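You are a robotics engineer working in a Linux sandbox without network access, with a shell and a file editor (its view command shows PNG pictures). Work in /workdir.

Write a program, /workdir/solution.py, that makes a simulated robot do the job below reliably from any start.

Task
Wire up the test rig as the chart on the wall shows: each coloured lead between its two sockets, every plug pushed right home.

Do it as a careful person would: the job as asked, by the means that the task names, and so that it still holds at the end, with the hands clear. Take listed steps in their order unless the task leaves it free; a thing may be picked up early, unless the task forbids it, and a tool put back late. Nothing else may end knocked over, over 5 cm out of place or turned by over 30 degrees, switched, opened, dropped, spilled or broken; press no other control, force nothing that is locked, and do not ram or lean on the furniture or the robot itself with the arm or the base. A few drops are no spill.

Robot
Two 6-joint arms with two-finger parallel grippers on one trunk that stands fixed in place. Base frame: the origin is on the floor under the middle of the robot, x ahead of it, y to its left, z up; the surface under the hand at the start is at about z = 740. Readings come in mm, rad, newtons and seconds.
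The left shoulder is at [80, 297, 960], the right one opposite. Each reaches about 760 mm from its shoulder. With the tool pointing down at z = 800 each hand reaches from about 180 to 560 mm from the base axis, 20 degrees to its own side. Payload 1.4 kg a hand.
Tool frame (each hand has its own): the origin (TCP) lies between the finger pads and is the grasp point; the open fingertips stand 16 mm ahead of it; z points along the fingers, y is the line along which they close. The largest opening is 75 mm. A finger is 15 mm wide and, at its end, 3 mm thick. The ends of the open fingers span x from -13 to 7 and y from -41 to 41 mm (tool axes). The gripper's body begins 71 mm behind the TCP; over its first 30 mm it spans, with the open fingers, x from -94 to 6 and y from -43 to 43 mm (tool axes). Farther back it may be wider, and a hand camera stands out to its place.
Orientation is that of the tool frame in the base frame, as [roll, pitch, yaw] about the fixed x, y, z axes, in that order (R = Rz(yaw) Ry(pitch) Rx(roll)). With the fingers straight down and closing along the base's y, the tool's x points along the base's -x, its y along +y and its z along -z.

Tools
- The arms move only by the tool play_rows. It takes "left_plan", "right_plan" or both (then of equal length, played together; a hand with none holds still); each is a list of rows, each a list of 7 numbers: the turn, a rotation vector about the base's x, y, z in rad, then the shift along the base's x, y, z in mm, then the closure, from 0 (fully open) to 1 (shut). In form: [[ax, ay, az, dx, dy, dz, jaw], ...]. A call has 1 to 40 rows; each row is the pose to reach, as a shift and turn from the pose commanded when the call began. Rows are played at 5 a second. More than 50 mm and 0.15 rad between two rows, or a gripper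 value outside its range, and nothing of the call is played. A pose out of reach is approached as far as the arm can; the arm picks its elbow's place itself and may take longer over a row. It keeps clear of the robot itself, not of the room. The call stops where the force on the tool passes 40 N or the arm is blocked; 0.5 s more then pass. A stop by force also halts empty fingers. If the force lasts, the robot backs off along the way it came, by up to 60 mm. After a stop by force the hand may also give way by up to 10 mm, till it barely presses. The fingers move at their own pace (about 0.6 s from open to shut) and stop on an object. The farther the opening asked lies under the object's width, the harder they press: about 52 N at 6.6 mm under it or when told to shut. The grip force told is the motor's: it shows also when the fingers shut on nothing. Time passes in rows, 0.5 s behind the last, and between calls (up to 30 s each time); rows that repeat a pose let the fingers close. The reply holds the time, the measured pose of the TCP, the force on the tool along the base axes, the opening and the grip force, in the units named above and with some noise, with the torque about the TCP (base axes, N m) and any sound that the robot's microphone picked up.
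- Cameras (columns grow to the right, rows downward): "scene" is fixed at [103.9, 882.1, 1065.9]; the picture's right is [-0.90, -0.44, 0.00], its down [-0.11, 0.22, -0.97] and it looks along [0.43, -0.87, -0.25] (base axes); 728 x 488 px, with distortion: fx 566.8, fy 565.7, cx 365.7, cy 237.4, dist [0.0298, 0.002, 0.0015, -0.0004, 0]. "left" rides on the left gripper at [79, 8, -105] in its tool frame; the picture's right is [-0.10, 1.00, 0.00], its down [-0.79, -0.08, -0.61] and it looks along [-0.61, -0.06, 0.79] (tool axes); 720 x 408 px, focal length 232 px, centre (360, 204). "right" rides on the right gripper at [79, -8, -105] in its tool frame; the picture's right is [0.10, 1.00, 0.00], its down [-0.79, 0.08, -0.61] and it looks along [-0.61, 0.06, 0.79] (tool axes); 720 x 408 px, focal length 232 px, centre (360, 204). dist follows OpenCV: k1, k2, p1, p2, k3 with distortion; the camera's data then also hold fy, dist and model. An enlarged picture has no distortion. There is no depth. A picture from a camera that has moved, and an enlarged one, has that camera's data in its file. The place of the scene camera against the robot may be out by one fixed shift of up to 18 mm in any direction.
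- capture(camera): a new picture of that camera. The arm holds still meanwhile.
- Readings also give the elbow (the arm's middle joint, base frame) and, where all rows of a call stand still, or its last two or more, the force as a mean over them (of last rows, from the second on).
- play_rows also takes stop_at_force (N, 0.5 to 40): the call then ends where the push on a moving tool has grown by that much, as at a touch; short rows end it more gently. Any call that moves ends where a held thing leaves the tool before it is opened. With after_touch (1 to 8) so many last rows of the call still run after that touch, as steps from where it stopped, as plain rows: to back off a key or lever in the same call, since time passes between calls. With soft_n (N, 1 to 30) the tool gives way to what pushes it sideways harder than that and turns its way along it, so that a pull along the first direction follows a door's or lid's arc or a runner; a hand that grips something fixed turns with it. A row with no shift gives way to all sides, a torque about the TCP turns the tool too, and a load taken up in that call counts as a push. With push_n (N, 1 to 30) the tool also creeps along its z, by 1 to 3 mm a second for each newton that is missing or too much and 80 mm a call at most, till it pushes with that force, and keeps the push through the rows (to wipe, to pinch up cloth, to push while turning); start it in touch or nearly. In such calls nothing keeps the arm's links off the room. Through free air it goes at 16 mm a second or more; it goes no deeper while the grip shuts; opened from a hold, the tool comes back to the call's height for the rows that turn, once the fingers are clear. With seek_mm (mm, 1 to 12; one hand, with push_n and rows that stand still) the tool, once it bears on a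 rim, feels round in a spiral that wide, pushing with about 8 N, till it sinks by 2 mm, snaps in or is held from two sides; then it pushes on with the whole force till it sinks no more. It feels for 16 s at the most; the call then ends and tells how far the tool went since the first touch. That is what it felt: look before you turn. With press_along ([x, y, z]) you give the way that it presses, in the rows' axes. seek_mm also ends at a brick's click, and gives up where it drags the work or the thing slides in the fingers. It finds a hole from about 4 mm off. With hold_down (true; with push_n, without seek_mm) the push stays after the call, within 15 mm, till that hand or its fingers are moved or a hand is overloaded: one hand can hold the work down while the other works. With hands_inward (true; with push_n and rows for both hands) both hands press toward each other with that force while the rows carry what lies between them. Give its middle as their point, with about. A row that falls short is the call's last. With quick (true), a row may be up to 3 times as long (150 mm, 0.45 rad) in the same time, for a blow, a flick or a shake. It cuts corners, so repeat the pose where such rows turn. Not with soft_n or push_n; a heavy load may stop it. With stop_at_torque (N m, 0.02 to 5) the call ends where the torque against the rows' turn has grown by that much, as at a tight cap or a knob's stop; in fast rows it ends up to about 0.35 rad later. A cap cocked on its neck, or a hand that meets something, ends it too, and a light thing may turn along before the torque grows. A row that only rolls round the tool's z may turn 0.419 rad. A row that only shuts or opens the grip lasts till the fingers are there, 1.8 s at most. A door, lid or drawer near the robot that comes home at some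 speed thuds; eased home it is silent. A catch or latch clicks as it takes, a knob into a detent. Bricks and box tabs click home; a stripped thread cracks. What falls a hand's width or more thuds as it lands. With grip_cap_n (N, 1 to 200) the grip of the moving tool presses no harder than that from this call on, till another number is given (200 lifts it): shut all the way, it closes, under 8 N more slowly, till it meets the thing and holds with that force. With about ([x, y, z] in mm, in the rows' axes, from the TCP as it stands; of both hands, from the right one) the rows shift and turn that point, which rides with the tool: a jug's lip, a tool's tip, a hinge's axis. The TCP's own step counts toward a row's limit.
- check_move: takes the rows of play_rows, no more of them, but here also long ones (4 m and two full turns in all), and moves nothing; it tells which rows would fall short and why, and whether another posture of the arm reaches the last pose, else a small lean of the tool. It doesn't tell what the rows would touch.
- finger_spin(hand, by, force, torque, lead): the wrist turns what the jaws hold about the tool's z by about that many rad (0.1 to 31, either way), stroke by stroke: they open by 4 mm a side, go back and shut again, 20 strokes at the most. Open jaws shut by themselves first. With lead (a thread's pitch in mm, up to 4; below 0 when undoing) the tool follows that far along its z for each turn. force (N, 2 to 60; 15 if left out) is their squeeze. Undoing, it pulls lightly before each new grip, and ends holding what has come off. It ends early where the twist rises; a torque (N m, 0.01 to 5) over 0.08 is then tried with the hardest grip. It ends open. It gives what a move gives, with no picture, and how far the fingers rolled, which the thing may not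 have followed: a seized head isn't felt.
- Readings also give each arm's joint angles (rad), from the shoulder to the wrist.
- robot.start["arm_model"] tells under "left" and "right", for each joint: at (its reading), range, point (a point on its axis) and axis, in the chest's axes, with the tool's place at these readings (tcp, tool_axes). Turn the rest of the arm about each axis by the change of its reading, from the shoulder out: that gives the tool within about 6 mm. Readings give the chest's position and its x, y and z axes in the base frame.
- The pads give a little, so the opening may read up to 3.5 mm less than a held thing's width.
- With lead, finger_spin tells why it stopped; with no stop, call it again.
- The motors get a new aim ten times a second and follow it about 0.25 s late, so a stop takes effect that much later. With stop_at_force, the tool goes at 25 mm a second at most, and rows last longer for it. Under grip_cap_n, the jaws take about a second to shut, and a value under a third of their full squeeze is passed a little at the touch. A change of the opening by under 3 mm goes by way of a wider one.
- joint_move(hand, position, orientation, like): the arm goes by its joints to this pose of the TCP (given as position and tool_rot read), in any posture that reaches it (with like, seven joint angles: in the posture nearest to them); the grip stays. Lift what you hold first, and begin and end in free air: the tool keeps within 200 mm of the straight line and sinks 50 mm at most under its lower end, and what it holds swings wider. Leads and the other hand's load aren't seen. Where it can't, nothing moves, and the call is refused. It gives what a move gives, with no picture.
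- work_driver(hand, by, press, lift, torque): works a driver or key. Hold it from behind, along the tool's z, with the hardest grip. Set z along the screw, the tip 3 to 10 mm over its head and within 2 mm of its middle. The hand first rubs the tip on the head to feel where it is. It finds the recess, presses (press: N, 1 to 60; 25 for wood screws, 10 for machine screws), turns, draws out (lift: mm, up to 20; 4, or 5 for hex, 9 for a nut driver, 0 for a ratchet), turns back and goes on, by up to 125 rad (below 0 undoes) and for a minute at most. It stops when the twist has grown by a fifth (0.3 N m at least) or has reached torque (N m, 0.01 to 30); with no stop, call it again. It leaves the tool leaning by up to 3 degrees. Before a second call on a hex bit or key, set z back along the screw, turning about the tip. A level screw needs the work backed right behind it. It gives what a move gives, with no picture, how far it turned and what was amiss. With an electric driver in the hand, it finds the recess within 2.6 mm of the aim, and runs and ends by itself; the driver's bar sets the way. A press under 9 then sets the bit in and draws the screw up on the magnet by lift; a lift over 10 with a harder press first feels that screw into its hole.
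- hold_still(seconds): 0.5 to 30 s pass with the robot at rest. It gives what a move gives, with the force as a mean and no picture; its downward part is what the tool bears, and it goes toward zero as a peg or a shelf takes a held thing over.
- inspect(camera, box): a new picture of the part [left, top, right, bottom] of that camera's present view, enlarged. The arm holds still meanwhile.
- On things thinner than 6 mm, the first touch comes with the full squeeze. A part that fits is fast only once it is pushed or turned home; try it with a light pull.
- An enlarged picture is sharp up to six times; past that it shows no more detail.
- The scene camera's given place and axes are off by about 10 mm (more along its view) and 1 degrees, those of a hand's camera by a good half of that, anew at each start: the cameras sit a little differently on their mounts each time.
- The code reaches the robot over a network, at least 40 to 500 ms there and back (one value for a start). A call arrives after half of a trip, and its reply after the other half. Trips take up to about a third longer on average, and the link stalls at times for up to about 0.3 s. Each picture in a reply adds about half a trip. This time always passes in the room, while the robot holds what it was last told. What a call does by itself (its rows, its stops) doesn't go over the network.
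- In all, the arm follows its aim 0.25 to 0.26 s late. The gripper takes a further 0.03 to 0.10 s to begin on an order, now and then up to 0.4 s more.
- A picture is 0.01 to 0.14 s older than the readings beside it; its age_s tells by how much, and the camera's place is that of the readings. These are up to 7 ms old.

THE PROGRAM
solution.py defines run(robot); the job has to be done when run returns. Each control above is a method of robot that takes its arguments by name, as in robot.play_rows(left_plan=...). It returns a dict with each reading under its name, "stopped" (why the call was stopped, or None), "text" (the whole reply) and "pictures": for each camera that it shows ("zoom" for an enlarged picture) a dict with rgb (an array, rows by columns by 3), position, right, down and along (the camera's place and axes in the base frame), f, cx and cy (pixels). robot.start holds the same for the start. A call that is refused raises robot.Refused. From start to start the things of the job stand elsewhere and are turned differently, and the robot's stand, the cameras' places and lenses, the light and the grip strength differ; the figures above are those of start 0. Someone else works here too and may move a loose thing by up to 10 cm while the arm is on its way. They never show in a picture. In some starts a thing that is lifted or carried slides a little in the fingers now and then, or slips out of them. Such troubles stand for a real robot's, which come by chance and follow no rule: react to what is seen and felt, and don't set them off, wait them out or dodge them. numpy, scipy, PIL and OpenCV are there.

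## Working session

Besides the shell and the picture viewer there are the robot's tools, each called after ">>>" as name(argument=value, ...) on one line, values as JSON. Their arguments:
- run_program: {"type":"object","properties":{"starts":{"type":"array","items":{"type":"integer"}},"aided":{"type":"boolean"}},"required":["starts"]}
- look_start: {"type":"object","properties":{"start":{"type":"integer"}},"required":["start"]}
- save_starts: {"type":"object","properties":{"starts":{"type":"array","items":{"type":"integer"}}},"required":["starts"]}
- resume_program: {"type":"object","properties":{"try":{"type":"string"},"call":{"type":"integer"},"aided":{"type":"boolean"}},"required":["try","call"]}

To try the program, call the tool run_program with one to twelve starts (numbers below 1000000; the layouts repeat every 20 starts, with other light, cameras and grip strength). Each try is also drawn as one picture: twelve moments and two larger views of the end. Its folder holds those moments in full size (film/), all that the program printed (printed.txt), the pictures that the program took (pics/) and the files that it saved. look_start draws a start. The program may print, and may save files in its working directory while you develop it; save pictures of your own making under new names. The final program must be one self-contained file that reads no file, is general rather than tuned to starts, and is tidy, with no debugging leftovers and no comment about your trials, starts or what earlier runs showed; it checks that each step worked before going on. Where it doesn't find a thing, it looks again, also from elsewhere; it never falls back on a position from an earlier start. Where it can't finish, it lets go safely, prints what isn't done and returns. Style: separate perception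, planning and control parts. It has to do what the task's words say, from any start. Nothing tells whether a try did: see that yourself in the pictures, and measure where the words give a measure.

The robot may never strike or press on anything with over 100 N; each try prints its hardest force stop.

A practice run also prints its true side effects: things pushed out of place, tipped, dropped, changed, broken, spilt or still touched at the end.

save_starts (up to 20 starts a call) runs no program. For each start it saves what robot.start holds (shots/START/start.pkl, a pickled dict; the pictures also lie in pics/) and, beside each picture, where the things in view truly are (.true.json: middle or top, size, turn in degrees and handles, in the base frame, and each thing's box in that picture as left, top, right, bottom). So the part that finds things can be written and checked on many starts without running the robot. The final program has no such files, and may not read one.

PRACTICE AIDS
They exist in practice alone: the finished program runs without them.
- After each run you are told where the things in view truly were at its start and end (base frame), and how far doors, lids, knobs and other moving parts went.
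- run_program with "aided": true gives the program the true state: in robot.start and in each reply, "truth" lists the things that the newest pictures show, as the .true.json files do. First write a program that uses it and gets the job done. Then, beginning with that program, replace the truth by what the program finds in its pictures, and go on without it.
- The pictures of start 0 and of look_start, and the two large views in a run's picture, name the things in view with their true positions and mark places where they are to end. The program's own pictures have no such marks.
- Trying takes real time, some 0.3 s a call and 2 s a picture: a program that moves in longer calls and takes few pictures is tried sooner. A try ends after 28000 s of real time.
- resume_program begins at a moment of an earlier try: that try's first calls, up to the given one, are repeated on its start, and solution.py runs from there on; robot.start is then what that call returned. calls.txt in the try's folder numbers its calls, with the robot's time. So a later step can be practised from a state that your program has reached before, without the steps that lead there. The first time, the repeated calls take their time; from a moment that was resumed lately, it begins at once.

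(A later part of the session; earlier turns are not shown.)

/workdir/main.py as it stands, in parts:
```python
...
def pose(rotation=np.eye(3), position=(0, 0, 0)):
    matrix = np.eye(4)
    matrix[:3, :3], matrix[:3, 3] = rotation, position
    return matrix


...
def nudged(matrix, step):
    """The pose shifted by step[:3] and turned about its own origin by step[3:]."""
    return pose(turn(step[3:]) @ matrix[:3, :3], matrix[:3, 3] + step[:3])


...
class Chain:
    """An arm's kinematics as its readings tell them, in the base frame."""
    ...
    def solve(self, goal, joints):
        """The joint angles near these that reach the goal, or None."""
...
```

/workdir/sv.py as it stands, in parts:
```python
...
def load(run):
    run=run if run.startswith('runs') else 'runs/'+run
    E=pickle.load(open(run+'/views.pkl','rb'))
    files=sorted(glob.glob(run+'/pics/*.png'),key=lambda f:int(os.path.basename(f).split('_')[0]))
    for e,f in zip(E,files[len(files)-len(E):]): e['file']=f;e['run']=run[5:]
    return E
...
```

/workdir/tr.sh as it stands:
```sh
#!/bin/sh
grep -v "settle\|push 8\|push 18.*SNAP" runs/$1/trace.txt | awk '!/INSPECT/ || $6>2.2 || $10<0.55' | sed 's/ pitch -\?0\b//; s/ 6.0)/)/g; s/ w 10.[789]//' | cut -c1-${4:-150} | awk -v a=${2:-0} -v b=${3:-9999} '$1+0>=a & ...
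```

```bash
cd /workdir && cat src/c_hand.py | head -175
```

```text
# ----------------------------------------------------------------------------------------------
# Perception: where a hand really is
# ----------------------------------------------------------------------------------------------

FULL_OPENING = 75.0
FINGERTIP = np.array([7.0, 1.5, 16.0])           # a fingertip's rear corner; y counts from the pad
FINGER_PARTS = [                                 # convex parts of a finger; y counts from the pad
    [(7, 0, 16), (7, 3, 16), (-7, 0, 16), (-7, 3, 16), (7, 12, -22), (7, 0, -22), (-40, 0, -22), (-40, 7, -22)],
    [(7, 9, -10), (7, 0, -10), (-28, 0, -10), (7, 0, -66), (7, 30, -66), (-60, 0, -45), (-40, 32, -50),
     (-94, 0, -66), (-94, 30, -66)],
]
PALM = [(x, y, z) for x in (-94, 12) for y in (-50, 50) for z in (-66, -95)]


def finger_parts(opening):
    """The convex parts of both fingers, in the tool frame."""
    return [(np.array(part, float) + Y * opening / 2) * [1, side, 1] for side in (-1, 1) for part in FINGER_PARTS]


def cover(view, parts, margin):
    """The pixels that these convex parts cover, widened by a margin in pixels."""
    mask = np.zeros(view.hidden.shape, np.uint8)
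    for part in parts:
        cv2.fillConvexPoly(mask, cv2.convexHull(np.clip(view.project(part), -2e4, 2e4).astype(np.int32)), 1)
    size = 2 * round(margin) + 1
    return cv2.dilate(mask, np.ones((size, size))) > 0


def fingertip_marks(views):
    """The tips of the open fingers, from pictures before different backgrounds (tool frame)."""
    view = views[0]
    tips = (FINGERTIP + Y * FULL_OPENING / 2) * [[1, -1, 1], [1, 1, 1]]
    expected = view.project(tips)
    across = unit(expected[1] - expected[0])
    upward = np.array([across[1], -across[0]])
    scale = np.linalg.norm(expected[1] - expected[0]) / np.linalg.norm(tips[1] - tips[0])
    light = np.max([cv2.GaussianBlur(v.rgb.max(2), (0, 0), 0.7) for v in views], axis=0)
    dark = (light < (np.percentile(light, 6) + np.percentile(light, 70)) / 2).astype(np.uint8)
    dark = cv2.morphologyEx(dark, cv2.MORPH_OPEN, cv2.getStructuringElement(cv2.MORPH_ELLIPSE, (7, 7)))
    count, labels, stats, middles = cv2.connectedComponentsWithStats(dark)
    fingers = [i for i in range(1, count) if labels[-1].tolist().count(i) > 10 * scale]
    if len(fingers) != 2:
        return None
    found = []
    for i in sorted(fingers, key=lambda i: middles[i, 0]):
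        pixels = np.argwhere(labels == i)[:, ::-1]
        height = pixels @ upward
        top = pixels[height > height.max() - 1.2 * scale]
        if np.ptp(top @ across) > 5.5 * scale:
            return None
        found.append(across * (top @ across).mean() + upward * height.max())
    if abs(unit(found[1] - found[0]) @ upward) > 0.04:
        return None
    return Marks.spots(tips, found, 0.7)


class Chain:
    """An arm's kinematics as its readings tell them, in the base frame."""

    JOINTS = [0, 1, 3, 4, 5, 6]

    def __init__(self, start, side):
        model = start["arm_model"][side]
        self.home, self.limits, points, axes = (np.array(model[key], float)[self.JOINTS]
                                                for key in ("at", "range", "point", "axis"))
        self.points, self.axes = points + start["chest position"], unit(axes)
        self.tool = pose(Rotation.from_matrix(np.transpose(model["tool_axes"])).as_matrix(),
                         np.add(model["tcp"], start["chest position"]))

    def forward(self, joints):
        """The tool's pose and its Jacobian."""
        moved, axes, points = np.eye(4), [], []
        for point, axis, angle in zip(self.points, self.axes, joints - self.home):
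            axes.append(moved[:3, :3] @ axis)
            points.append(apply(moved, point))
            rotation = turn(axis * angle)
            moved = moved @ pose(rotation, point - rotation @ point)
        tool = moved @ self.tool
        return tool, np.c_[np.cross(axes, tool[:3, 3] - points), axes].T

    def solve(self, goal, joints):
        """The joint angles near these that reach the goal, or None."""
        joints = np.array(joints, float)
        for _ in range(40):
            tool, jacobian = self.forward(joints)
            step = np.linalg.lstsq(jacobian, difference(goal, tool), rcond=None)[0]
            size = np.abs(step).max()
            joints += step * min(1.0, 0.3 / max(size, 1e-9))
            if size < 1e-5:
                return joints
        return None

    def slack(self, joints):
        """The least distance of a joint from its limits."""
        return min((joints - self.limits[:, 0]).min(), (self.limits[:, 1] - joints).min())


class Calibration:
    """A running estimate of how an arm's readings relate to the rig (an iterated Kalman filter).

    Its state: the rig's place in the base frame (x, y, z, yaw), the camera's error on its mount,
    the joints' zero errors, and their play, which changes whenever they move.
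    """

    RIG, MOUNT, ZERO, PLAY = slice(0, 4), slice(4, 10), slice(10, 16), slice(16, 22)
    PLAY_SPREAD = np.radians([0.2, 0.1, 0.1, 0.15, 0.2, 0.2])
    SPREAD = np.r_[100, 200, 4, 0.1, 12, 12, 12, 0.012, 0.012, 0.012, 0.01, 0.015, 0.025, 0.04, 0.04, 0.04, PLAY_SPREAD]

    def __init__(self, chain, mount):
        self.chain, self.given_mount = chain, mount
        self.state = np.r_[540.0, 150.0, BENCH_Z, np.zeros(19)]
        self.covariance = np.diag(self.SPREAD ** 2)
        self.joints = chain.home

    def rig(self, state=None):
        x, y, z, yaw = (self.state if state is None else state)[self.RIG]
        return pose(turn(Z * yaw), (x, y, z))

    def mount(self, state=None):
        return nudged(self.given_mount, (self.state if state is None else state)[self.MOUNT])

    def tool(self, joints, state=None):
        state = self.state if state is None else state
        return inverse(self.rig(state)) @ self.chain.forward(joints + state[self.ZERO] + state[self.PLAY])[0]

    def camera(self, joints, state=None):
        return self.tool(joints, state) @ self.mount(state)

    def joints_for(self, tool, near):
        """The readings at which the tool really has this pose, or None."""
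        error = self.state[self.ZERO] + self.state[self.PLAY]
        joints = self.chain.solve(self.rig() @ tool, near + error)
        return None if joints is None else joints - error

    def moved_to(self, joints):
        kept = np.ones(len(self.state))
        kept[self.PLAY] = np.exp(-np.abs(joints - self.joints).max() / 0.5)
        self.state = self.state * kept
        self.covariance = self.covariance * np.outer(kept, kept) + np.diag((1 - kept ** 2) * self.SPREAD ** 2)
        self.joints = joints

    def fitted(self, misses):
        """State and covariance once the measurement misses(state) has been taken in."""
        root = np.linalg.cholesky(self.covariance)
        step = np.zeros(len(self.state))
        for _ in range(6):
            now = misses(self.state + root @ step)
            slopes = np.array([misses(self.state + root @ (step + 1e-4 * way)) - now
                               for way in np.eye(len(step))]).T * 1e4
            for scale in (30.0, 10.0, 4.0, 2.0, 2.0, 2.0):
                change = np.zeros(len(step)) if scale == 30.0 else change
                weights = 1 / (1 + ((now + slopes @ change) / scale) ** 2) if scale < 30 else np.ones(len(now))
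                normal = (slopes.T * weights) @ slopes + np.eye(len(step))
                change = np.linalg.solve(normal, -(slopes.T * weights) @ now - step)
            step += change
            if np.abs(slopes @ change).max() < 0.3:
                break
        return self.state + root @ step, root @ np.linalg.inv(normal) @ root.T

    def take_fingertips(self, view, marks):
        self.state, self.covariance = self.fitted(lambda state: marks.misses(view, self.mount(state)))

    def take_rig(self, view, marks, keep=True):
        """Take in what a picture shows of the rig, and put its camera right."""
        state, covariance = self.fitted(lambda state: marks.misses(view, self.camera(self.joints, state)))
        view.camera = self.camera(self.joints, state)
        if keep:
            self.state, self.covariance = state, covariance
```

```bash
cd /workdir && sed -n 55,112p runs/024_start117/trace.txt | cut -c1-260
```

```text
368 754s PICK left black (-115 -110 6.0) yaw 2 pitch -0 share 0.73 held [ 1.3  1.3 -0.1] w 10.9 aside -1.0 hand 0.9 end -0.8
372 760s  INSERT 3 roll -0 seen dz -1.3 pitch -1
374 767s  push 8 [-4.  -0.7  0.3] -> [ 6.3  0.9 -0.3] w 10.5 
375 771s  push 18 [ 6.3  0.9 -0.3] -> [12.8  0.4 -0.3] w 10.5 SNAP
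393 803s PICK left black (-74 -68 6.0) yaw -76 pitch -0 share 1.00 held [ 0.3 -0.2 -0.5] w 10.5 aside 1.0 hand 0.6 end -0.5
397 811s  INSERT 1 roll -1 seen dz 2.3 pitch 1
399 818s   settle [0.8, 0.1]
400 822s  push 8 [-4.2  0.  -0. ] -> [-0.7 -1.  -3.7] w 10.5 
403 829s   settle [1.0, 0.2]
404 832s  push 8 [-3.   0.1 -0. ] -> [ 7.2 -0.   0.3] w 10.5 
405 836s  push 18 [ 7.2 -0.   0.3] -> [13.4  0.6  0.1] w 10.5 SNAP
411 846s PLAN 3.1 orange green yellow blue {'gre': [288, 252], 'ora': [-100, -92], 'yel': [-440, -414], 'blu': [-526, -488]}
420 866s   settle [1.9, 1.0]
425 874s PICK left orange (-117 -102 6.0) yaw -75 pitch -0 share 1.00 held [-0.1  0.1 -0.2] w 10.5 aside 0.0 hand 2.7 end -0.1
429 882s  INSERT 12 roll 0 seen dz 0.0 pitch 3
431 889s  push 8 [-3.7 -0.1  0.2] -> [6.1 0.3 0.6] w 10.5 
432 893s  push 18 [6.1 0.3 0.6] -> [12.7  0.1  0.3] w 10.5 SNAP
438 902s EXAMINE none orange (-82 -92 6.0) yaw -75 pitch 0 ['(-104 68 6.0) yaw 82 pitch 0']
448 925s   settle [2.3, 1.5, 0.9]
453 934s PICK left orange (-104 69 6.0) yaw 83 pitch -0 share 0.66 held [-0.   2.1 -0.3] w 10.9 aside 1.0 hand -2.5 end -1.3
457 942s  INSERT 8 roll 10 seen dz -0.8 pitch -0
460 952s STOP ['settle', 'approach'] stopped in row 10 (left hand): the arm was blocked; the commanded pose is now the measured one
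460 952s TROUBLE the left arm was stopped on its way
461 954s STOP ['next_lead'] stopped in row 4 (left hand): the arm was blocked; the commanded pose is now the measured one
462 957s STOP ['next_lead'] stopped in row 5 (left hand): the arm was blocked; the commanded pose is now the measured one
466 966s LIFT orange
469 979s   settle [39.9, 36.0, 1.3]
474 988s PICK right orange (-14 -258 42.0) yaw 0 pitch 0 share 0.66 held [ 0.1  0.8 -0.1] w 10.9 aside 0.0 hand -4.9 end -1.4
475 991s SOUND ['heard: pop']
475 991s  push -12 [13.4 -1.5  0.9] -> [-3.3 -0.6 -2. ] w 10.9 
476 992s  way (-200 -134 6.0) yaw 25 pitch 0 [array([-100., -134.,  540.]), array([-100., -134.,  450.]), array([-270., -196.,  230.])]
482 1014s  INSERT 12 roll 0 seen dz -1.1 pitch 0
485 1024s   settle [1.4, 1.1, 0.2]
486 1027s  push 8 [-3.9 -0.2 -0.2] -> [ 8.2 -0.8 -0.5] w 10.5 
487 1030s  push 18 [ 8.2 -0.8 -0.5] -> [14.  -0.4 -0.5] w 10.5 SNAP
505 1071s PICK right orange (-222 -80 6.0) yaw 70 pitch -0 share 0.98 held [-2.2  1.4 -0.6] w 10.5 aside -0.5 hand 0.3 end 0.9
509 1079s  INSERT 8 roll 10 seen dz -2.3 pitch -0
511 1086s  push 8 [-4.8 -0.2 -0.3] -> [ 8.  -0.5 -0.5] w 10.5 
512 1089s  push 18 [ 8.  -0.5 -0.5] -> [13.2 -0.4 -0.6] w 10.5 SNAP
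518 1105s STOP ['overview', 'look_down'] time_s: 1104.8
left_position: [311.6, 185.9, 978.2]
left_tool_rot: [2.913, -0.119, 2.969]
left_contact_force: 
518 1105s TROUBLE the left arm was stopped on its way
518 1105s PLAN 3.0 green yellow blue {'gre': [288, 252], 'yel': [-440, -414], 'blu': [-526, -488]}
519 1106s STOP ['examine', 'look_down'] time_s: 1105.8
left_position: [308.7, 185.5, 980.0]
left_tool_rot: [2.918, -0.131, 2.98]
left_contact_force: [
519 1106s TROUBLE the left arm was stopped on its way
520 1107s STOP ['next_lead', 'grip'] time_s: 1107.4
left_position: [308.0, 184.2, 979.9]
left_tool_rot: [2.927, -0.132, 2.979]
left_contact_force: 
521 1109s STOP ['examine', 'look_down'] time_s: 1109.0
left_position: [307.5, 183.6, 980.0]
left_tool_rot: [2.934, -0.135, 2.979]
left_contact_force: 
```

```bash
cd /workdir && sed -n 70,100p runs/024_start139/trace.txt | cut -c1-200; echo; sed -n 215,260p runs/024_start139/trace.txt | cut -c1-220; cat mv.py | head -40
```

```text
427 758s  push -12 [13.5  1.2  0.6] -> [-5.1  1.3 -5. ] w 10.9 
428 760s  way (-160 260 6.0) yaw 25 pitch 0 [array([-60., 260., 540.]), array([-60., 260., 450.]), array([-230.,  178.,  230.])]
434 777s  INSERT 3 roll -0 seen dz -0.3 pitch 0
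436 783s   settle [1.4, 0.3]
437 786s  push 8 [-3.7 -0.3  0.2] -> [ 7.3  0.6 -0.4] w 10.9 
438 790s  push 18 [ 7.3  0.6 -0.4] -> [13.9  0.9 -0.4] w 10.9 SNAP
444 798s EXAMINE none black (-160 260 6.0) yaw 25 pitch 0 ['(-128 204 6.0) yaw 23 pitch 0']
457 817s PICK left black (-130 205 6.0) yaw 20 pitch -0 share 0.81 held [1.5 1.1 0.5] w 10.9 aside 3.0 hand -3.5 end 1.2
461 823s  INSERT 1 roll 0 seen dz -2.5 pitch 0
465 834s   settle [2.6, 2.8, 1.9, 2.3]
466 837s  push 8 [-8.  -0.9 -2.5] -> [ 2.  -0.9 -4.3] w 10.9 
471 849s   settle [1.9, 1.6, 1.6, 1.5]
472 852s  push 8 [-6.  -0.3 -1.9] -> [ 5.  -0.2 -1.9] w 10.9 SNAP
473 856s  push 18 [ 5.  -0.2 -1.9] -> [ 5.1 -0.2 -1.8] w 10.9 
474 858s STOP ['push_home', 'push'] stopped in row 10 (left hand): the arm was blocked; the commanded pose is now the measured one
474 858s  push 24 [ 5.1 -0.2 -1.8] -> [ 5.2 -0.8 -0.8] w 10.9 
475 860s STOP ['push_home', 'push'] stopped in row 9 (left hand): the arm was blocked; the commanded pose is now the measured one
475 860s  push 30 [ 5.2 -0.8 -0.8] -> [ 7.4 -0.8  1.8] w 10.9 
480 873s   settle [3.7, 1.5, 0.3, 0.9]
481 876s  push 8 [1.4 0.6 3.3] -> [ 2.1 -0.2  3.5] w 10.9 
486 888s TROUBLE something holds the left hand back
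488 891s STOP ['next_lead', 'lay_down'] stopped in row 4 (left hand): the force on the tool passed its limit at 51 N (the readings are from after the 
488 891s TROUBLE the left arm was stopped on its way
492 896s LIFT black
495 904s   settle [3.7, 3.4, 3.7, 3.3, 1.8, 1.3]
499 909s PICK left black (-14 96 42.0) yaw 0 pitch 0 share 0.81 held [ 0.5  0.7 -0.5] w 10.9 aside 1.0 hand -0.8 end -0.5
500 912s SOUND ['heard: pop']
500 912s  push -12 [13.7  1.1  0.2] -> [-6.4  0.7 -9.7] w 10.9 
501 913s  way (-160 260 6.0) yaw 25 pitch 0 [array([-60., 260., 540.]), array([-60., 260., 450.]), array([-230.,  178.,  230.])]
502 919s SOUND ['heard: pop']
507 931s  INSERT 3 roll 0 seen dz -0.0 pitch 0

907 1737s LIFT green
910 1747s   settle [2.3, 1.0]
914 1751s PICK left green (-14 0 42.0) yaw 0 pitch 0 share 0.93 held [-0.4  0.5 -0. ] w 10.9 aside 0.0 hand -0.2 end -0.3
915 1754s SOUND ['heard: pop']
915 1754s  push -12 [13.4  0.6  0.2] -> [-6.  -0.7 -7.5] w 10.9 
916 1756s  way (-100 -26 6.0) yaw 0 pitch 0 [array([  0., -26., 540.]), array([  0., -26., 450.]), array([-170.,  -13.,  230.])]
922 1773s  INSERT 6 roll 0 seen dz 0.1 pitch 1
924 1778s  push 8 [-4.1  0.7  0.2] -> [7.3 0.2 0.1] w 10.9 
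925 1782s  push 18 [7.3 0.2 0.1] -> [13.2  0.4  0.1] w 10.9 SNAP
938 1802s   settle [1.7, 0.3]
943 1810s PICK left green (-80 9 6.0) yaw -34 pitch -0 share 0.87 held [0.1 0.9 0.1] w 10.9 aside -1.5 hand 2.5 end -1.3
947 1816s  INSERT 11 roll 8 seen dz 0.6 pitch -1
951 1828s STOP ['settle', 'approach'] stopped in row 11 (left hand): the arm was blocked; the commanded pose is now the measured one
951 1828s TROUBLE the left arm was stopped on its way
952 1831s STOP ['next_lead'] stopped in row 6 (left hand): the arm was blocked; the commanded pose is now the measured one
953 1833s STOP ['next_lead'] stopped in row 6 (left hand): the arm was blocked; the commanded pose is now the measured one
968 1865s   settle [33.9, 31.4, 27.8, 0.4]
972 1869s PICK right green (-81 -99 6.0) yaw 82 pitch -0 share 0.84 held [ 0.  -0.1  0.4] w 10.9 aside -0.5 hand -0.2 end 0.2
976 1877s  INSERT 11 roll 0 seen dz -0.4 pitch 0
980 1888s   settle [1.2, 2.0, 1.8, 0.8]
981 1891s  push 8 [-3.4  0.8  0. ] -> [ 6.9 -0.6 -0.1] w 10.9 
982 1894s  push 18 [ 6.9 -0.6 -0.1] -> [12.9 -0.9 -0.2] w 10.9 SNAP
988 1908s STOP ['overview', 'look_down'] time_s: 1907.7
left_position: [310.0, 215.5, 968.6]
left_tool_rot: [3.056, -0.232, 3.0]
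left_contact_force: [-
988 1908s TROUBLE the left arm was stopped on its way
988 1908s PLAN 1.6 yellow blue {'yel': [-450, -412], 'blu': [-488, -526]}
989 1908s STOP ['examine', 'look_down'] time_s: 1908.5
left_position: [308.0, 213.9, 968.9]
left_tool_rot: [3.063, -0.241, 3.009]
left_contact_force: 
989 1908s TROUBLE the left arm was stopped on its way
990 1910s STOP ['next_lead', 'grip'] time_s: 1909.8
left_position: [307.6, 212.6, 969.4]
left_tool_rot: [3.072, -0.242, 3.009]
left_contact_force: 
991 1911s STOP ['examine', 'look_down'] time_s: 1910.6
left_position: [307.4, 212.5, 969.4]
left_tool_rot: [3.075, -0.242, 3.009]
left_contact_force: 
991 1911s TROUBLE the left arm was stopped on its way
992 1912s STOP ['next_lead', 'grip'] time_s: 1911.9
left_position: [306.7, 211.5, 969.5]
left_tool_rot: [3.079, -0.242, 3.009]
left_contact_force: 
"""mv.py COLS SCALE RUN:a-b[z|w] ... -> v/m.png"""
import sys
from sv import *
ims=[]
for a in sys.argv[3:]:
    run,rng=a.split(':');kind=rng[-1] if rng[-1] in 'zw' else '';rng=rng.rstrip('zw');lo,_,hi=rng.partition('-')
    for e in load(run):
        if int(lo)<=e['n']<=int(hi or lo) and kind in('','z' if e['zoom'] else 'w'):
            ims.append(label(view(e).rgb[::-1,::-1][(60 if not e['zoom'] else 0):],'%s %d %s'%(run[-2:],e['n'],'/'.join(e['stack'][1:-1]))))
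grid(ims,int(sys.argv[1]),'v/m.png',float(sys.argv[2]))
```

```bash
cd /workdir && cat > t23.py <<'E'
import sys,pickle,numpy as np
np.set_printoptions(precision=2,suppress=True,linewidth=220)
run,side,a,b=sys.argv[1],sys.argv[2],int(sys.argv[3]),int(sys.argv[4])
L=pickle.load(open('runs/'+run+'/log.pkl','rb'))
for n in range(a,b+1):
    e=L[n];r=e['r']
    if side+'_plan' not in e['kw'] and len(sys.argv)<6: continue
    p=e['kw'].get(side+'_plan')
    t=[l for l in r['text'].split('\n') if not l.startswith(('left_','right_','time','chest'))]
    print(n,len(p) if p else '',np.array(p[-1][:6]) if p else '',np.array(r[side+'_position']).round(0),np.array(r[side+'_joint angles']),'el',np.array(r[side+'_elbow']).round(0),'F',np.array(r[side+'_contact_force']).round(0),r[side+'_grip_width'],' '.join(t)[:260])
print(L[0]['r']['arm_model'][side]['range'])
E
python3 t23.py 024_start117 left 454 470; python3 t23.py 024_start117 left 515 521; grep RIG runs/024_start1{17,39}/trace.txt
```

```text
454 21 [  -0.02    0.08   -1.44   34.88 -106.82   17.01] [428. 173. 789.] [ 0.5   0.47  0.    2.17 -0.01  2.06  0.32] el [ 183.  232. 1195.] F [1. 7. 2.] 10.9 left joints allow a turn about the tool's z of: [2.443, -1.745]
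455 12 [ -0.16  -0.02  -0.08  16.19 -46.96  13.91] [438. 164. 788.] [ 0.5   0.5   0.    2.15 -0.04  2.04  0.32] el [ 188.  230. 1192.] F [-1. 14.  2.] 10.9 left joints allow a turn about the tool's z of: [2.443, -1.745]
458 12 [ -0.15  -0.    -0.08   5.63 -39.35  14.25] [445. 158. 788.] [ 0.49  0.51  0.    2.12 -0.04  2.    0.33] el [ 191.  230. 1191.] F [-4. 19.  2.] 10.9 left joints allow a turn about the tool's z of: [2.443, -1.571]
459 11 [ -0.1    0.    -0.08  -5.35 -30.13  11.83] [444. 154. 788.] [ 0.49  0.5   0.    2.12 -0.04  1.98  0.34] el [ 190.  230. 1191.] F [-3. 23.  1.] 10.9 left joints allow a turn about the tool's z of: [2.443, -1.571]
460 11 [ -0.08  -0.    -0.07  -4.74 -24.7   12.34] [442. 167. 788.] [ 0.48  0.5   0.    2.12 -0.01  2.01  0.32] el [ 191.  231. 1191.] F [1. 4. 0.] 10.5 left joints allow a turn about the tool's z of: [2.443, -1.745] stops so far: 1 stopped in row 10 (left hand): the arm was blocked; the commanded pose is now the measured one
461 4 [  -0.38   -0.07   -0.2     2.95 -110.21   33.31] [444. 169. 790.] [ 0.48  0.5   0.    2.12 -0.02  2.05  0.33] el [ 191.  231. 1191.] F [1. 4. 0.] 10.5 left joints allow a turn about the tool's z of: [2.443, -1.745] stops so far: 2 stopped in row 4 (left hand): the arm was blocked; the commanded pose is now the measured one
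462 5 [  -0.38   -0.07   -0.21    1.18 -110.39   32.05] [445. 170. 790.] [ 0.49  0.5   0.    2.13 -0.04  2.06  0.32] el [ 190.  231. 1191.] F [ 0.  3. -0.] 10.5 left joints allow a turn about the tool's z of: [2.443, -1.745] stops so far: 3 stopped in row 5 (left hand): the arm was blocked; the commanded pose is now the measured one
463 6 [  -0.41   -0.04   -0.25    6.58 -121.72   28.2 ] [444.  46. 809.] [ 0.59  0.5   0.    2.1  -0.22  1.68  0.4 ] el [ 182.  219. 1192.] F [-0.  0. -0.] 19.7 left joints allow a turn about the tool's z of: [2.443, -1.571] stops so far: 3
464 7 [  -0.42   -0.01   -0.4   -38.98 -117.26   89.48] [408. -74. 884.] [ 0.67  0.47  0.    2.02 -0.37  1.23  0.47] el [ 170.  212. 1195.] F [-0.  1. -3.] 19.7 left joints allow a turn about the tool's z of: [2.618, -1.571] stops so far: 3
465 15 [  0.09   0.01   0.1   12.72  13.7  -10.61] [421. -70. 904.] [ 0.68  0.43  0.    2.   -0.31  1.31  0.49] el [ 161.  219. 1200.] F [-2.  2. -0.] 44.5 left joints allow a turn about the tool's z of: [2.618, -1.571] stops so far: 3
466 3 [ -0.02   0.02  -0.06 -15.71   2.93   5.73] [415. -69. 901.] [ 0.67  0.43  0.    2.   -0.3   1.28  0.48] el [ 161.  219. 1200.] F [ 2. -3. -1.] 3.4 left joints allow a turn about the tool's z of: [2.618, -1.571] stops so far: 3
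467 22 [  0.85   0.05   0.68  67.77 596.88  29.78] [477. 526. 936.] [-0.48  0.33  0.    1.74  0.37  1.51 -0.42] el [ 153.  348. 1210.] F [-4. -2. -2.] 3.4 left joints allow a turn about the tool's z of: [1.571, -2.618] stops so far: 3
[[-2.58309, 3.01942], [-1.53589, 2.05949], [0.0, 0.0], [0.03491, 3.05433], [-1.53589, 1.53589], [0.03491, 3.10669], [-2.05949, 2.05949]]
518 18 [   0.04    0.97    0.03 -109.45 -336.29  -15.88] [312. 186. 978.] [0.48 0.34 0.   1.48 1.5  1.75 0.32] el [ 156.  249. 1209.] F [-4.  2. -2.] 3.4 left hand out of reach, approached as far as the arm can: row 13 (row 13: joint 4 at its end (1 is at the shoulder); short by 10.0 mm and 0.035 rad) left joints allow a turn about the tool's z of: [2.443, -1.745] stops so far: 3
519 16 [ -0.66  -0.26  -0.    93.9  203.73 -14.31] [309. 186. 980.] [0.48 0.34 0.   1.47 1.52 1.74 0.32] el [ 156.  250. 1209.] F [-2.  2. -1.] 3.4 left hand out of reach, approached as far as the arm can: row 1 (row 1: joint 4 at its end (1 is at the shoulder); short by 42.0 mm and 0.122 rad) left joints allow a turn about the tool's z of: [2.443, -1.745] stops so far: 3
520 6 [ -0.24   0.35  -0.01 -98.39 -10.4  116.07] [308. 184. 980.] [0.48 0.34 0.   1.48 1.52 1.73 0.32] el [ 156.  250. 1209.] F [-1.  1. -1.] 20.4 left hand out of reach, approached as far as the arm can: row 1 (row 1: joint 4 at its end (1 is at the shoulder); short by 37.0 mm and 0.105 rad) left joints allow a turn about the tool's z of: [2.443, -1.745] stops so far: 3
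521 17 [ -0.64  -0.28  -0.01  97.5  205.43 -16.01] [308. 184. 980.] [0.48 0.34 0.   1.48 1.52 1.73 0.32] el [ 156.  250. 1209.] F [ 0. -1. -0.] 3.1 left hand out of reach, approached as far as the arm can: row 1 (row 1: joint 4 at its end (1 is at the shoulder); short by 41.0 mm and 0.122 rad) left joints allow a turn about the tool's z of: [2.443, -1.745] stops so far: 3
[[-2.58309, 3.01942], [-1.53589, 2.05949], [0.0, 0.0], [0.03491, 3.05433], [-1.53589, 1.53589], [0.03491, 3.10669], [-2.05949, 2.05949]]
runs/024_start117/trace.txt:28 52s RIG [501.9 182.  739.1  -0.4] [493.3 180.9 739.4  -0.6]
runs/024_start139/trace.txt:28 47s RIG [507.6 185.2 736.4  -0. ] [495.2 190.9 737.9   0.3]
```

```bash
cd /workdir && python3 t23.py 024_start139 left 944 957; python3 t23.py 024_start139 left 985 990; python3 mv.py 3 1 024_start117:455-457 024_start139:945-947; ls runs/024_start117/film
```

```text
944 15 [   0.03    0.02    0.6    23.22 -206.08   30.44] [433.  46. 786.] [0.74 0.7  0.   1.75 0.3  2.11 0.56] el [ 201.  171. 1161.] F [0. 7. 3.] 10.9 left joints allow a turn about the tool's z of: [2.793, -1.396] stops so far: 3, the hardest at 51 N
945 12 [ -0.12  -0.02  -0.07  19.34 -40.54  12.49] [442.  34. 779.] [0.74 0.75 0.   1.69 0.3  2.08 0.55] el [ 208.  165. 1153.] F [-4. 14.  2.] 10.9 left joints allow a turn about the tool's z of: [2.618, -1.396] stops so far: 3, the hardest at 51 N
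948 12 [ -0.11  -0.04  -0.06   2.45 -37.03  14.76] [444.  24. 778.] [0.75 0.76 0.   1.68 0.27 2.06 0.55] el [ 208.  163. 1151.] F [-6. 17.  1.] 10.9 left joints allow a turn about the tool's z of: [2.618, -1.396] stops so far: 3, the hardest at 51 N
949 11 [ -0.08  -0.02  -0.04  -0.9  -23.    13.36] [445.  21. 778.] [0.75 0.76 0.   1.68 0.25 2.06 0.55] el [ 208.  163. 1151.] F [-4. 20.  1.] 10.9 left joints allow a turn about the tool's z of: [2.618, -1.396] stops so far: 3, the hardest at 51 N
950 11 [ -0.07  -0.02  -0.04  -1.02 -19.89  13.94] [446.  18. 779.] [0.75 0.76 0.   1.68 0.25 2.06 0.55] el [ 207.  162. 1151.] F [-5. 24.  2.] 10.9 left joints allow a turn about the tool's z of: [2.618, -1.396] stops so far: 3, the hardest at 51 N
951 11 [ -0.06  -0.01  -0.03  -1.65 -16.7   12.98] [446.  30. 778.] [0.74 0.76 0.   1.68 0.29 2.09 0.54] el [ 209.  163. 1151.] F [-0.  4.  1.] 10.9 left joints allow a turn about the tool's z of: [2.618, -1.396] stops so far: 4, the hardest at 51 N stopped in row 11 (left hand): the arm was blocked; the commanded pose is now the measured one
952 6 [  -0.4    -0.13   -0.14    3.95 -115.01   59.79] [445.  36. 779.] [0.75 0.76 0.   1.68 0.29 2.12 0.56] el [ 208.  163. 1151.] F [0. 2. 0.] 10.9 left joints allow a turn about the tool's z of: [2.618, -1.396] stops so far: 5, the hardest at 51 N stopped in row 6 (left hand): the arm was blocked; the commanded pose is now the measured one
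953 6 [  -0.4    -0.13   -0.14    5.6  -115.24   57.63] [445.  35. 780.] [0.75 0.76 0.   1.68 0.29 2.14 0.56] el [ 207.  162. 1152.] F [0. 2. 0.] 10.9 left joints allow a turn about the tool's z of: [2.618, -1.396] stops so far: 6, the hardest at 51 N stopped in row 6 (left hand): the arm was blocked; the commanded pose is now the measured one
954 6 [  -0.42   -0.12   -0.17   10.72 -124.49   57.64] [453. -92. 820.] [0.84 0.76 0.   1.61 0.02 1.9  0.62] el [ 195.  151. 1152.] F [ 1. -1. -1.] 19.9 left joints allow a turn about the tool's z of: [2.793, -1.396] stops so far: 6, the hardest at 51 N
955 7 [  -0.39   -0.06   -0.28  -33.45 -104.87   90.14] [ 422. -200.  899.] [ 0.91  0.73  0.    1.56 -0.23  1.61  0.68] el [ 180.  146. 1158.] F [ 1. -1. -2.] 19.9 left joints allow a turn about the tool's z of: [2.793, -1.222] stops so far: 6, the hardest at 51 N
956 14 [ 0.   -0.04  0.07 17.44 -0.93 24.15] [ 433. -212.  947.] [ 0.92  0.69  0.    1.48 -0.2   1.67  0.7 ] el [ 174.  150. 1163.] F [-2.  2. -2.] 44.9 left joints allow a turn about the tool's z of: [2.793, -1.222] stops so far: 6, the hardest at 51 N
957 3 [  0.     0.01  -0.04 -10.38   1.56  -1.75] [ 431. -212.  947.] [ 0.92  0.69  0.    1.48 -0.19  1.65  0.69] el [ 174.  150. 1164.] F [ 2. -4. -1.] 3.5 left joints allow a turn about the tool's z of: [2.793, -1.396] stops so far: 6, the hardest at 51 N
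[[-2.58309, 3.01942], [-1.53589, 2.05949], [0.0, 0.0], [0.03491, 3.05433], [-1.53589, 1.53589], [0.03491, 3.10669], [-2.05949, 2.05949]]
988 18 [  -0.34    0.95    0.04 -183.66 -381.12   63.94] [310. 216. 969.] [0.33 0.36 0.   1.52 1.51 1.61 0.18] el [ 166.  264. 1207.] F [-3.  2. -2.] 3.5 left hand out of reach, approached as far as the arm can: row 13 (row 13: joint 4 at its end (1 is at the shoulder); short by 13.0 mm and 0.035 rad) left joints allow a turn about the tool's z of: [2.269, -1.92] stops so far: 6, the hardest at 51 N
989 17 [ -0.6   -0.7    0.12 -38.25 165.79 143.79] [308. 214. 969.] [0.32 0.36 0.   1.52 1.52 1.6  0.18] el [ 166.  264. 1207.] F [-1.  2. -1.] 3.5 left hand out of reach, approached as far as the arm can: row 1 (row 1: joint 4 at its end (1 is at the shoulder); short by 45.0 mm and 0.122 rad) left joints allow a turn about the tool's z of: [2.269, -1.92] stops so far: 6, the hardest at 51 N
990 7 [  -0.42    0.27    0.18 -115.5   -24.41  162.12] [308. 213. 969.] [0.32 0.36 0.   1.52 1.52 1.59 0.18] el [ 166.  264. 1207.] F [-1.  1. -1.] 19.5 left hand out of reach, approached as far as the arm can: row 1 (row 1: joint 4 at its end (1 is at the shoulder); short by 39.0 mm and 0.105 rad) left joints allow a turn about the tool's z of: [2.269, -1.92] stops so far: 6, the hardest at 51 N
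[[-2.58309, 3.01942], [-1.53589, 2.05949], [0.0, 0.0], [0.03491, 3.05433], [-1.53589, 1.53589], [0.03491, 3.10669], [-2.05949, 2.05949]]
00_0s.png
01_43s.png
02_98s.png
03_147s.png
04_206s.png
05_323s.png
06_445s.png
07_689s.png
08_808s.png
09_950s.png
10_1171s.png
11_1307s.png
```

```bash
cd /workdir && cat an9.py; cat > t24.py <<'E'
import sys,pickle,glob,numpy as np
from main import *
np.set_printoptions(precision=3,suppress=True,linewidth=220)
out=[]
for run in sorted(glob.glob('runs/024_*')+glob.glob('runs/021_*')):
    L=pickle.load(open(run+'/log.pkl','rb'))
    for side in('left','right'):
        ch=Chain(L[0]['r'],side)
        def tool(r): return pose(Rotation.from_euler('xyz',r[side+'_tool_rot']).as_matrix(),r[side+'_position'])
        cmd=tool(L[0]['r'])
        for n,e in enumerate(L):
            p=e.get('kw',{}).get(side+'_plan')
            if not p: continue
            r=e['r'];cmd=nudged(cmd,np.roll(p[-1][:6],3))
            if r['stopped'] or 'out of reach' in r['text']: cmd=tool(r);continue
            q=np.array(r[side+'_joint angles'])[Chain.JOINTS];q=ch.solve(tool(r),q);a=ch.solve(cmd,q)
            if a is None or q is None: continue
            out.append((run[5:],side,n,len(p),r[side+'_grip_width'],r[side+'_position'][2],a-q,np.linalg.norm(cmd[:3,3]-tool(r)[:3,3])))
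pickle.dump(out,open('leads.pkl','wb'))
E
python3 t24.py; python3 - <<'E'
import pickle,numpy as np
np.set_printoptions(precision=3,suppress=True,linewidth=220)
o=pickle.load(open('/workdir/leads.pkl','rb'))
for name,f in(('empty',lambda e:e[4]<5 or e[4]>14),('load',lambda e:9<e[4]<13)):
    s=[e for e in o if f(e) and e[5]>770 and e[0][-3:] not in('117','139')]
    A=np.abs([e[6] for e in s]);D=np.array([e[7] for e in s])
    print(name,len(s))
    for p in(50,90,99,99.7,100): print(p,np.percentile(A,p,axis=0),np.percentile(D,p).round(1))
    print([(e[0][-6:],e[1][0],e[2],int(e[7])) for e in s if e[7]>26])
E
```

```text
import pickle,sys,numpy as np
from main import *
np.set_printoptions(precision=2,suppress=True,linewidth=200)
run='runs/'+sys.argv[1];side=sys.argv[2];L=pickle.load(open(run+'/log.pkl','rb'))
base=pickle.load(open('runs/'+sys.argv[5]+'/log.pkl','rb'))[:L[0]['n']+1 if L[0]['n'] else L[1]['n']] if len(sys.argv)>5 else L[:1]
L=base+L[1:];ch=Chain(L[0]['r'],side)
def tool(r): return pose(Rotation.from_euler('xyz',r[side+'_tool_rot']).as_matrix(),r[side+'_position'])
cmd=tool(L[0]['r']);q=ch.solve(cmd,ch.home);c0=q
for e in L[1:]:
    p=e['kw'].get(side+'_plan')
    if e['n']>int(sys.argv[4]): break
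    if not p: continue
    rows=[nudged(cmd,np.roll(r[:6],3)) for r in p]
    cmd=rows[-1];q1=ch.solve(tool(e['r']),np.array(e['r'][side+'_joint angles'])[Chain.JOINTS])
    if e['r']['stopped']: cmd=tool(e['r'])
    if e['n']>=int(sys.argv[3]):
        print(e['n'],len(p),'dq',np.degrees(q1-q),'lead',np.degrees(ch.solve(cmd,q1)-q1))
        if len(p)==5: print(np.degrees([ch.solve(r,q1)-q for r in rows]))
    q=q1
empty 4937
50 [0.006 0.02  0.015 0.014 0.011 0.012] 8.7
90 [0.011 0.032 0.026 0.023 0.019 0.018] 17.4
99 [0.025 0.048 0.051 0.064 0.047 0.043] 27.3
99.7 [0.029 0.065 0.071 0.076 0.051 0.047] 29.3
100 [0.033 0.077 0.081 0.095 0.055 0.057] 32.7
[('tart77', 'l', 253, 27), ('tart77', 'r', 511, 29), ('tart77', 'r', 558, 29), ('tart77', 'r', 559, 28), ('tart79', 'l', 437, 31), ('tart79', 'l', 438, 32), ('tart79', 'l', 449, 28), ('tart79', 'l', 450, 29), ('tart79', 'l', 533, 26), ('tart79', 'r', 269, 26), ('tart89', 'l', 238, 29), ('tart89', 'l', 239, 26), ('tart89', 'r', 353, 28), ('tart89', 'r', 482, 27), ('tart91', 'l', 481, 26), ('tart91', 'r', 428, 27), ('tart97', 'l', 262, 26), ('tart97', 'l', 409, 28), ('tart97', 'r', 277, 26), ('tart97', 'r', 488, 28), ('tart97', 'r', 588, 26), ('tart99', 'l', 139, 27), ('tart99', 'l', 345, 27), ('tart99', 'r', 885, 28), ('tart99', 'r', 933, 27), ('art119', 'r', 698, 27), ('art119', 'r', 746, 26), ('tart65', 'l', 493, 29), ('tart65', 'r', 292, 27), ('tart65', 'r', 293, 26), ('tart65', 'r', 319, 26), ('tart65', 'r', 390, 28), ('tart65', 'r', 391, 28), ('tart70', 'l', 668, 31), ('tart70', 'l', 729, 26), ('tart70', 'l', 805, 28), ('tart70', 'r', 283, 27), ('tart70', 'r', 284, 27), ('tart70', 'r', 638, 26), ('tart70', 'r', 639, 27), ('tart72', 'l', 433, 30), ('tart72', 'r', 245, 28), ('tart72', 'r', 246, 27), ('tart72', 'r', 321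, 26), ('tart72', 'r', 485, 29), ('tart72', 'r', 486, 26), ('tart73', 'l', 254, 31), ('tart73', 'l', 255, 30), ('tart73', 'l', 439, 27), ('tart73', 'r', 467, 27), ('tart73', 'r', 569, 32), ('tart73', 'r', 619, 27), ('tart73', 'r', 620, 29), ('tart74', 'l', 278, 27), ('tart74', 'l', 430, 27), ('tart74', 'r', 725, 32), ('tart75', 'l', 284, 28), ('tart75', 'l', 462, 28), ('tart75', 'r', 564, 27), ('tart76', 'l', 431, 26), ('tart76', 'l', 432, 26), ('tart76', 'r', 487, 27), ('tart76', 'r', 536, 27), ('tart78', 'l', 619, 28), ('tart78', 'r', 239, 26), ('tart78', 'r', 240, 26), ('tart78', 'r', 670, 27), ('tart78', 'r', 671, 27), ('tart84', 'l', 255, 30), ('tart84', 'l', 256, 27), ('tart84', 'l', 450, 27), ('tart84', 'l', 556, 28), ('tart84', 'l', 557, 27), ('tart84', 'l', 635, 26), ('tart84', 'l', 636, 26), ('tart84', 'r', 410, 29), ('tart84', 'r', 734, 29), ('tart84', 'r', 735, 26), ('tart84', 'r', 760, 28)]
load 1970
50 [0.007 0.022 0.019 0.016 0.012 0.012] 7.8
90 [0.011 0.03  0.027 0.026 0.021 0.018] 14.6
99 [0.02  0.039 0.036 0.055 0.055 0.037] 24.1
99.7 [0.022 0.043 0.042 0.08  0.061 0.042] 29.0
100 [0.027 0.051 0.048 0.113 0.076 0.044] 34.9
[('tart79', 'l', 812, 30), ('tart79', 'r', 966, 26), ('tart79', 'r', 969, 26), ('tart79', 'r', 972, 28), ('tart79', 'r', 973, 31), ('tart79', 'r', 974, 32), ('tart79', 'r', 975, 34), ('tart79', 'r', 976, 30), ('tart79', 'r', 986, 28), ('tart79', 'r', 1028, 27), ('tart74', 'l', 324, 29)]
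```

```bash
cd /workdir && python3 - <<'E'
import pickle,numpy as np
np.set_printoptions(precision=3,suppress=True,linewidth=220)
o=pickle.load(open('/workdir/leads.pkl','rb'))
for e in o:
    if np.abs(e[6][3:]).max()>0.085 and e[5]>770: print(e[0][-6:],e[1][0],e[2],e[3],e[4],int(e[5]),e[6],int(e[7]))
E
./tr.sh 024_start74 290 400 170 | head -50
```

```text
tart79 l 533 5 23.5 773 [-0.002  0.06   0.031 -0.095 -0.017  0.001] 26
tart79 r 973 11 10.7 798 [ 0.004  0.026 -0.011  0.091 -0.033 -0.015] 31
tart79 r 974 11 10.7 797 [ 0.001  0.026 -0.015  0.105 -0.036 -0.015] 32
tart79 r 975 11 10.7 798 [ 0.001  0.026 -0.015  0.113 -0.032 -0.021] 34
tart99 l 379 6 23.8 789 [ 0.02   0.007  0.06  -0.088 -0.004 -0.038] 17
tart99 l 380 4 23.8 788 [ 0.019  0.012  0.057 -0.089 -0.007 -0.038] 18
tart99 l 994 6 24.1 781 [ 0.016  0.022  0.053 -0.092 -0.005 -0.036] 22
tart99 l 995 5 24.1 779 [ 0.013  0.025  0.048 -0.095 -0.011 -0.034] 23
art117 l 454 21 10.9 788 [ 0.029  0.016  0.008 -0.093 -0.15   0.023] 42
art117 l 455 12 10.9 788 [ 0.052  0.014 -0.046 -0.093 -0.262  0.05 ] 80
art117 l 458 12 10.9 788 [ 0.077  0.012 -0.062 -0.141 -0.36   0.066] 115
art117 l 459 11 10.9 787 [ 0.097  0.011 -0.079 -0.174 -0.444  0.074] 143
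art139 l 487 5 10.9 791 [-0.02  -0.12   0.046  0.101 -0.018 -0.005] 28
art139 l 944 15 10.9 785 [ 0.033 -0.01  -0.009 -0.11  -0.094  0.008] 46
art139 l 945 12 10.9 778 [ 0.035 -0.014 -0.06  -0.143 -0.167 -0.004] 80
art139 l 948 12 10.9 777 [ 0.052 -0.018 -0.074 -0.205 -0.216  0.009] 111
art139 l 949 11 10.9 777 [ 0.066 -0.021 -0.092 -0.237 -0.257  0.02 ] 134
art139 l 950 11 10.9 779 [ 0.074 -0.025 -0.104 -0.274 -0.297  0.028] 155
tart73 r 521 11 10.9 806 [-0.001 -0.006 -0.015  0.099 -0.025 -0.014] 15
295 532s PICK left white (-68 -53) yaw 66 share 0.80 held [-0.9  1.7 -0. ] w 11.1 aside 2.0 hand -4.9 end -1.5
299 540s  INSERT 15 roll -29 seen dz 0.0 pitch 1
317 584s  push 18 [6.5 3.  1.4] -> [7.2 3.2 0.9] 
318 588s  push 24 [7.2 3.2 0.9] -> [7.3 2.9 1.1] 
319 592s  push 30 [7.3 2.9 1.1] -> [7.7 2.6 1.1] 
324 605s TROUBLE something holds the left hand back
331 619s  LAID (-120 -53) yaw 0
331 619s LIFT white
338 635s PICK right white (-14 -290 42.0) yaw 0 share 0.80 held [ 0.1  0.7 -0.1] aside 0.0 hand -0.8 end 0.2
339 638s SOUND ['heard: pop']
339 638s  push -12 [13.  -0.1  0.9] -> [-5.4 -3.1 -4.5] 
340 640s  way (-80 -384) yaw -25 [array([  20., -384.,  540.]), array([  20., -384.,  450.]), array([-150., -337.,  230.])]
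346 657s  INSERT 13 roll 0 seen dz -0.8
370 709s PICK left white (-70 -353) yaw -77 share 0.93 held [ 2.7  3.1 -0.1] aside -1.0 hand 3.9 end 0.3
374 717s  INSERT 15 roll -31 seen dz -0.4
```

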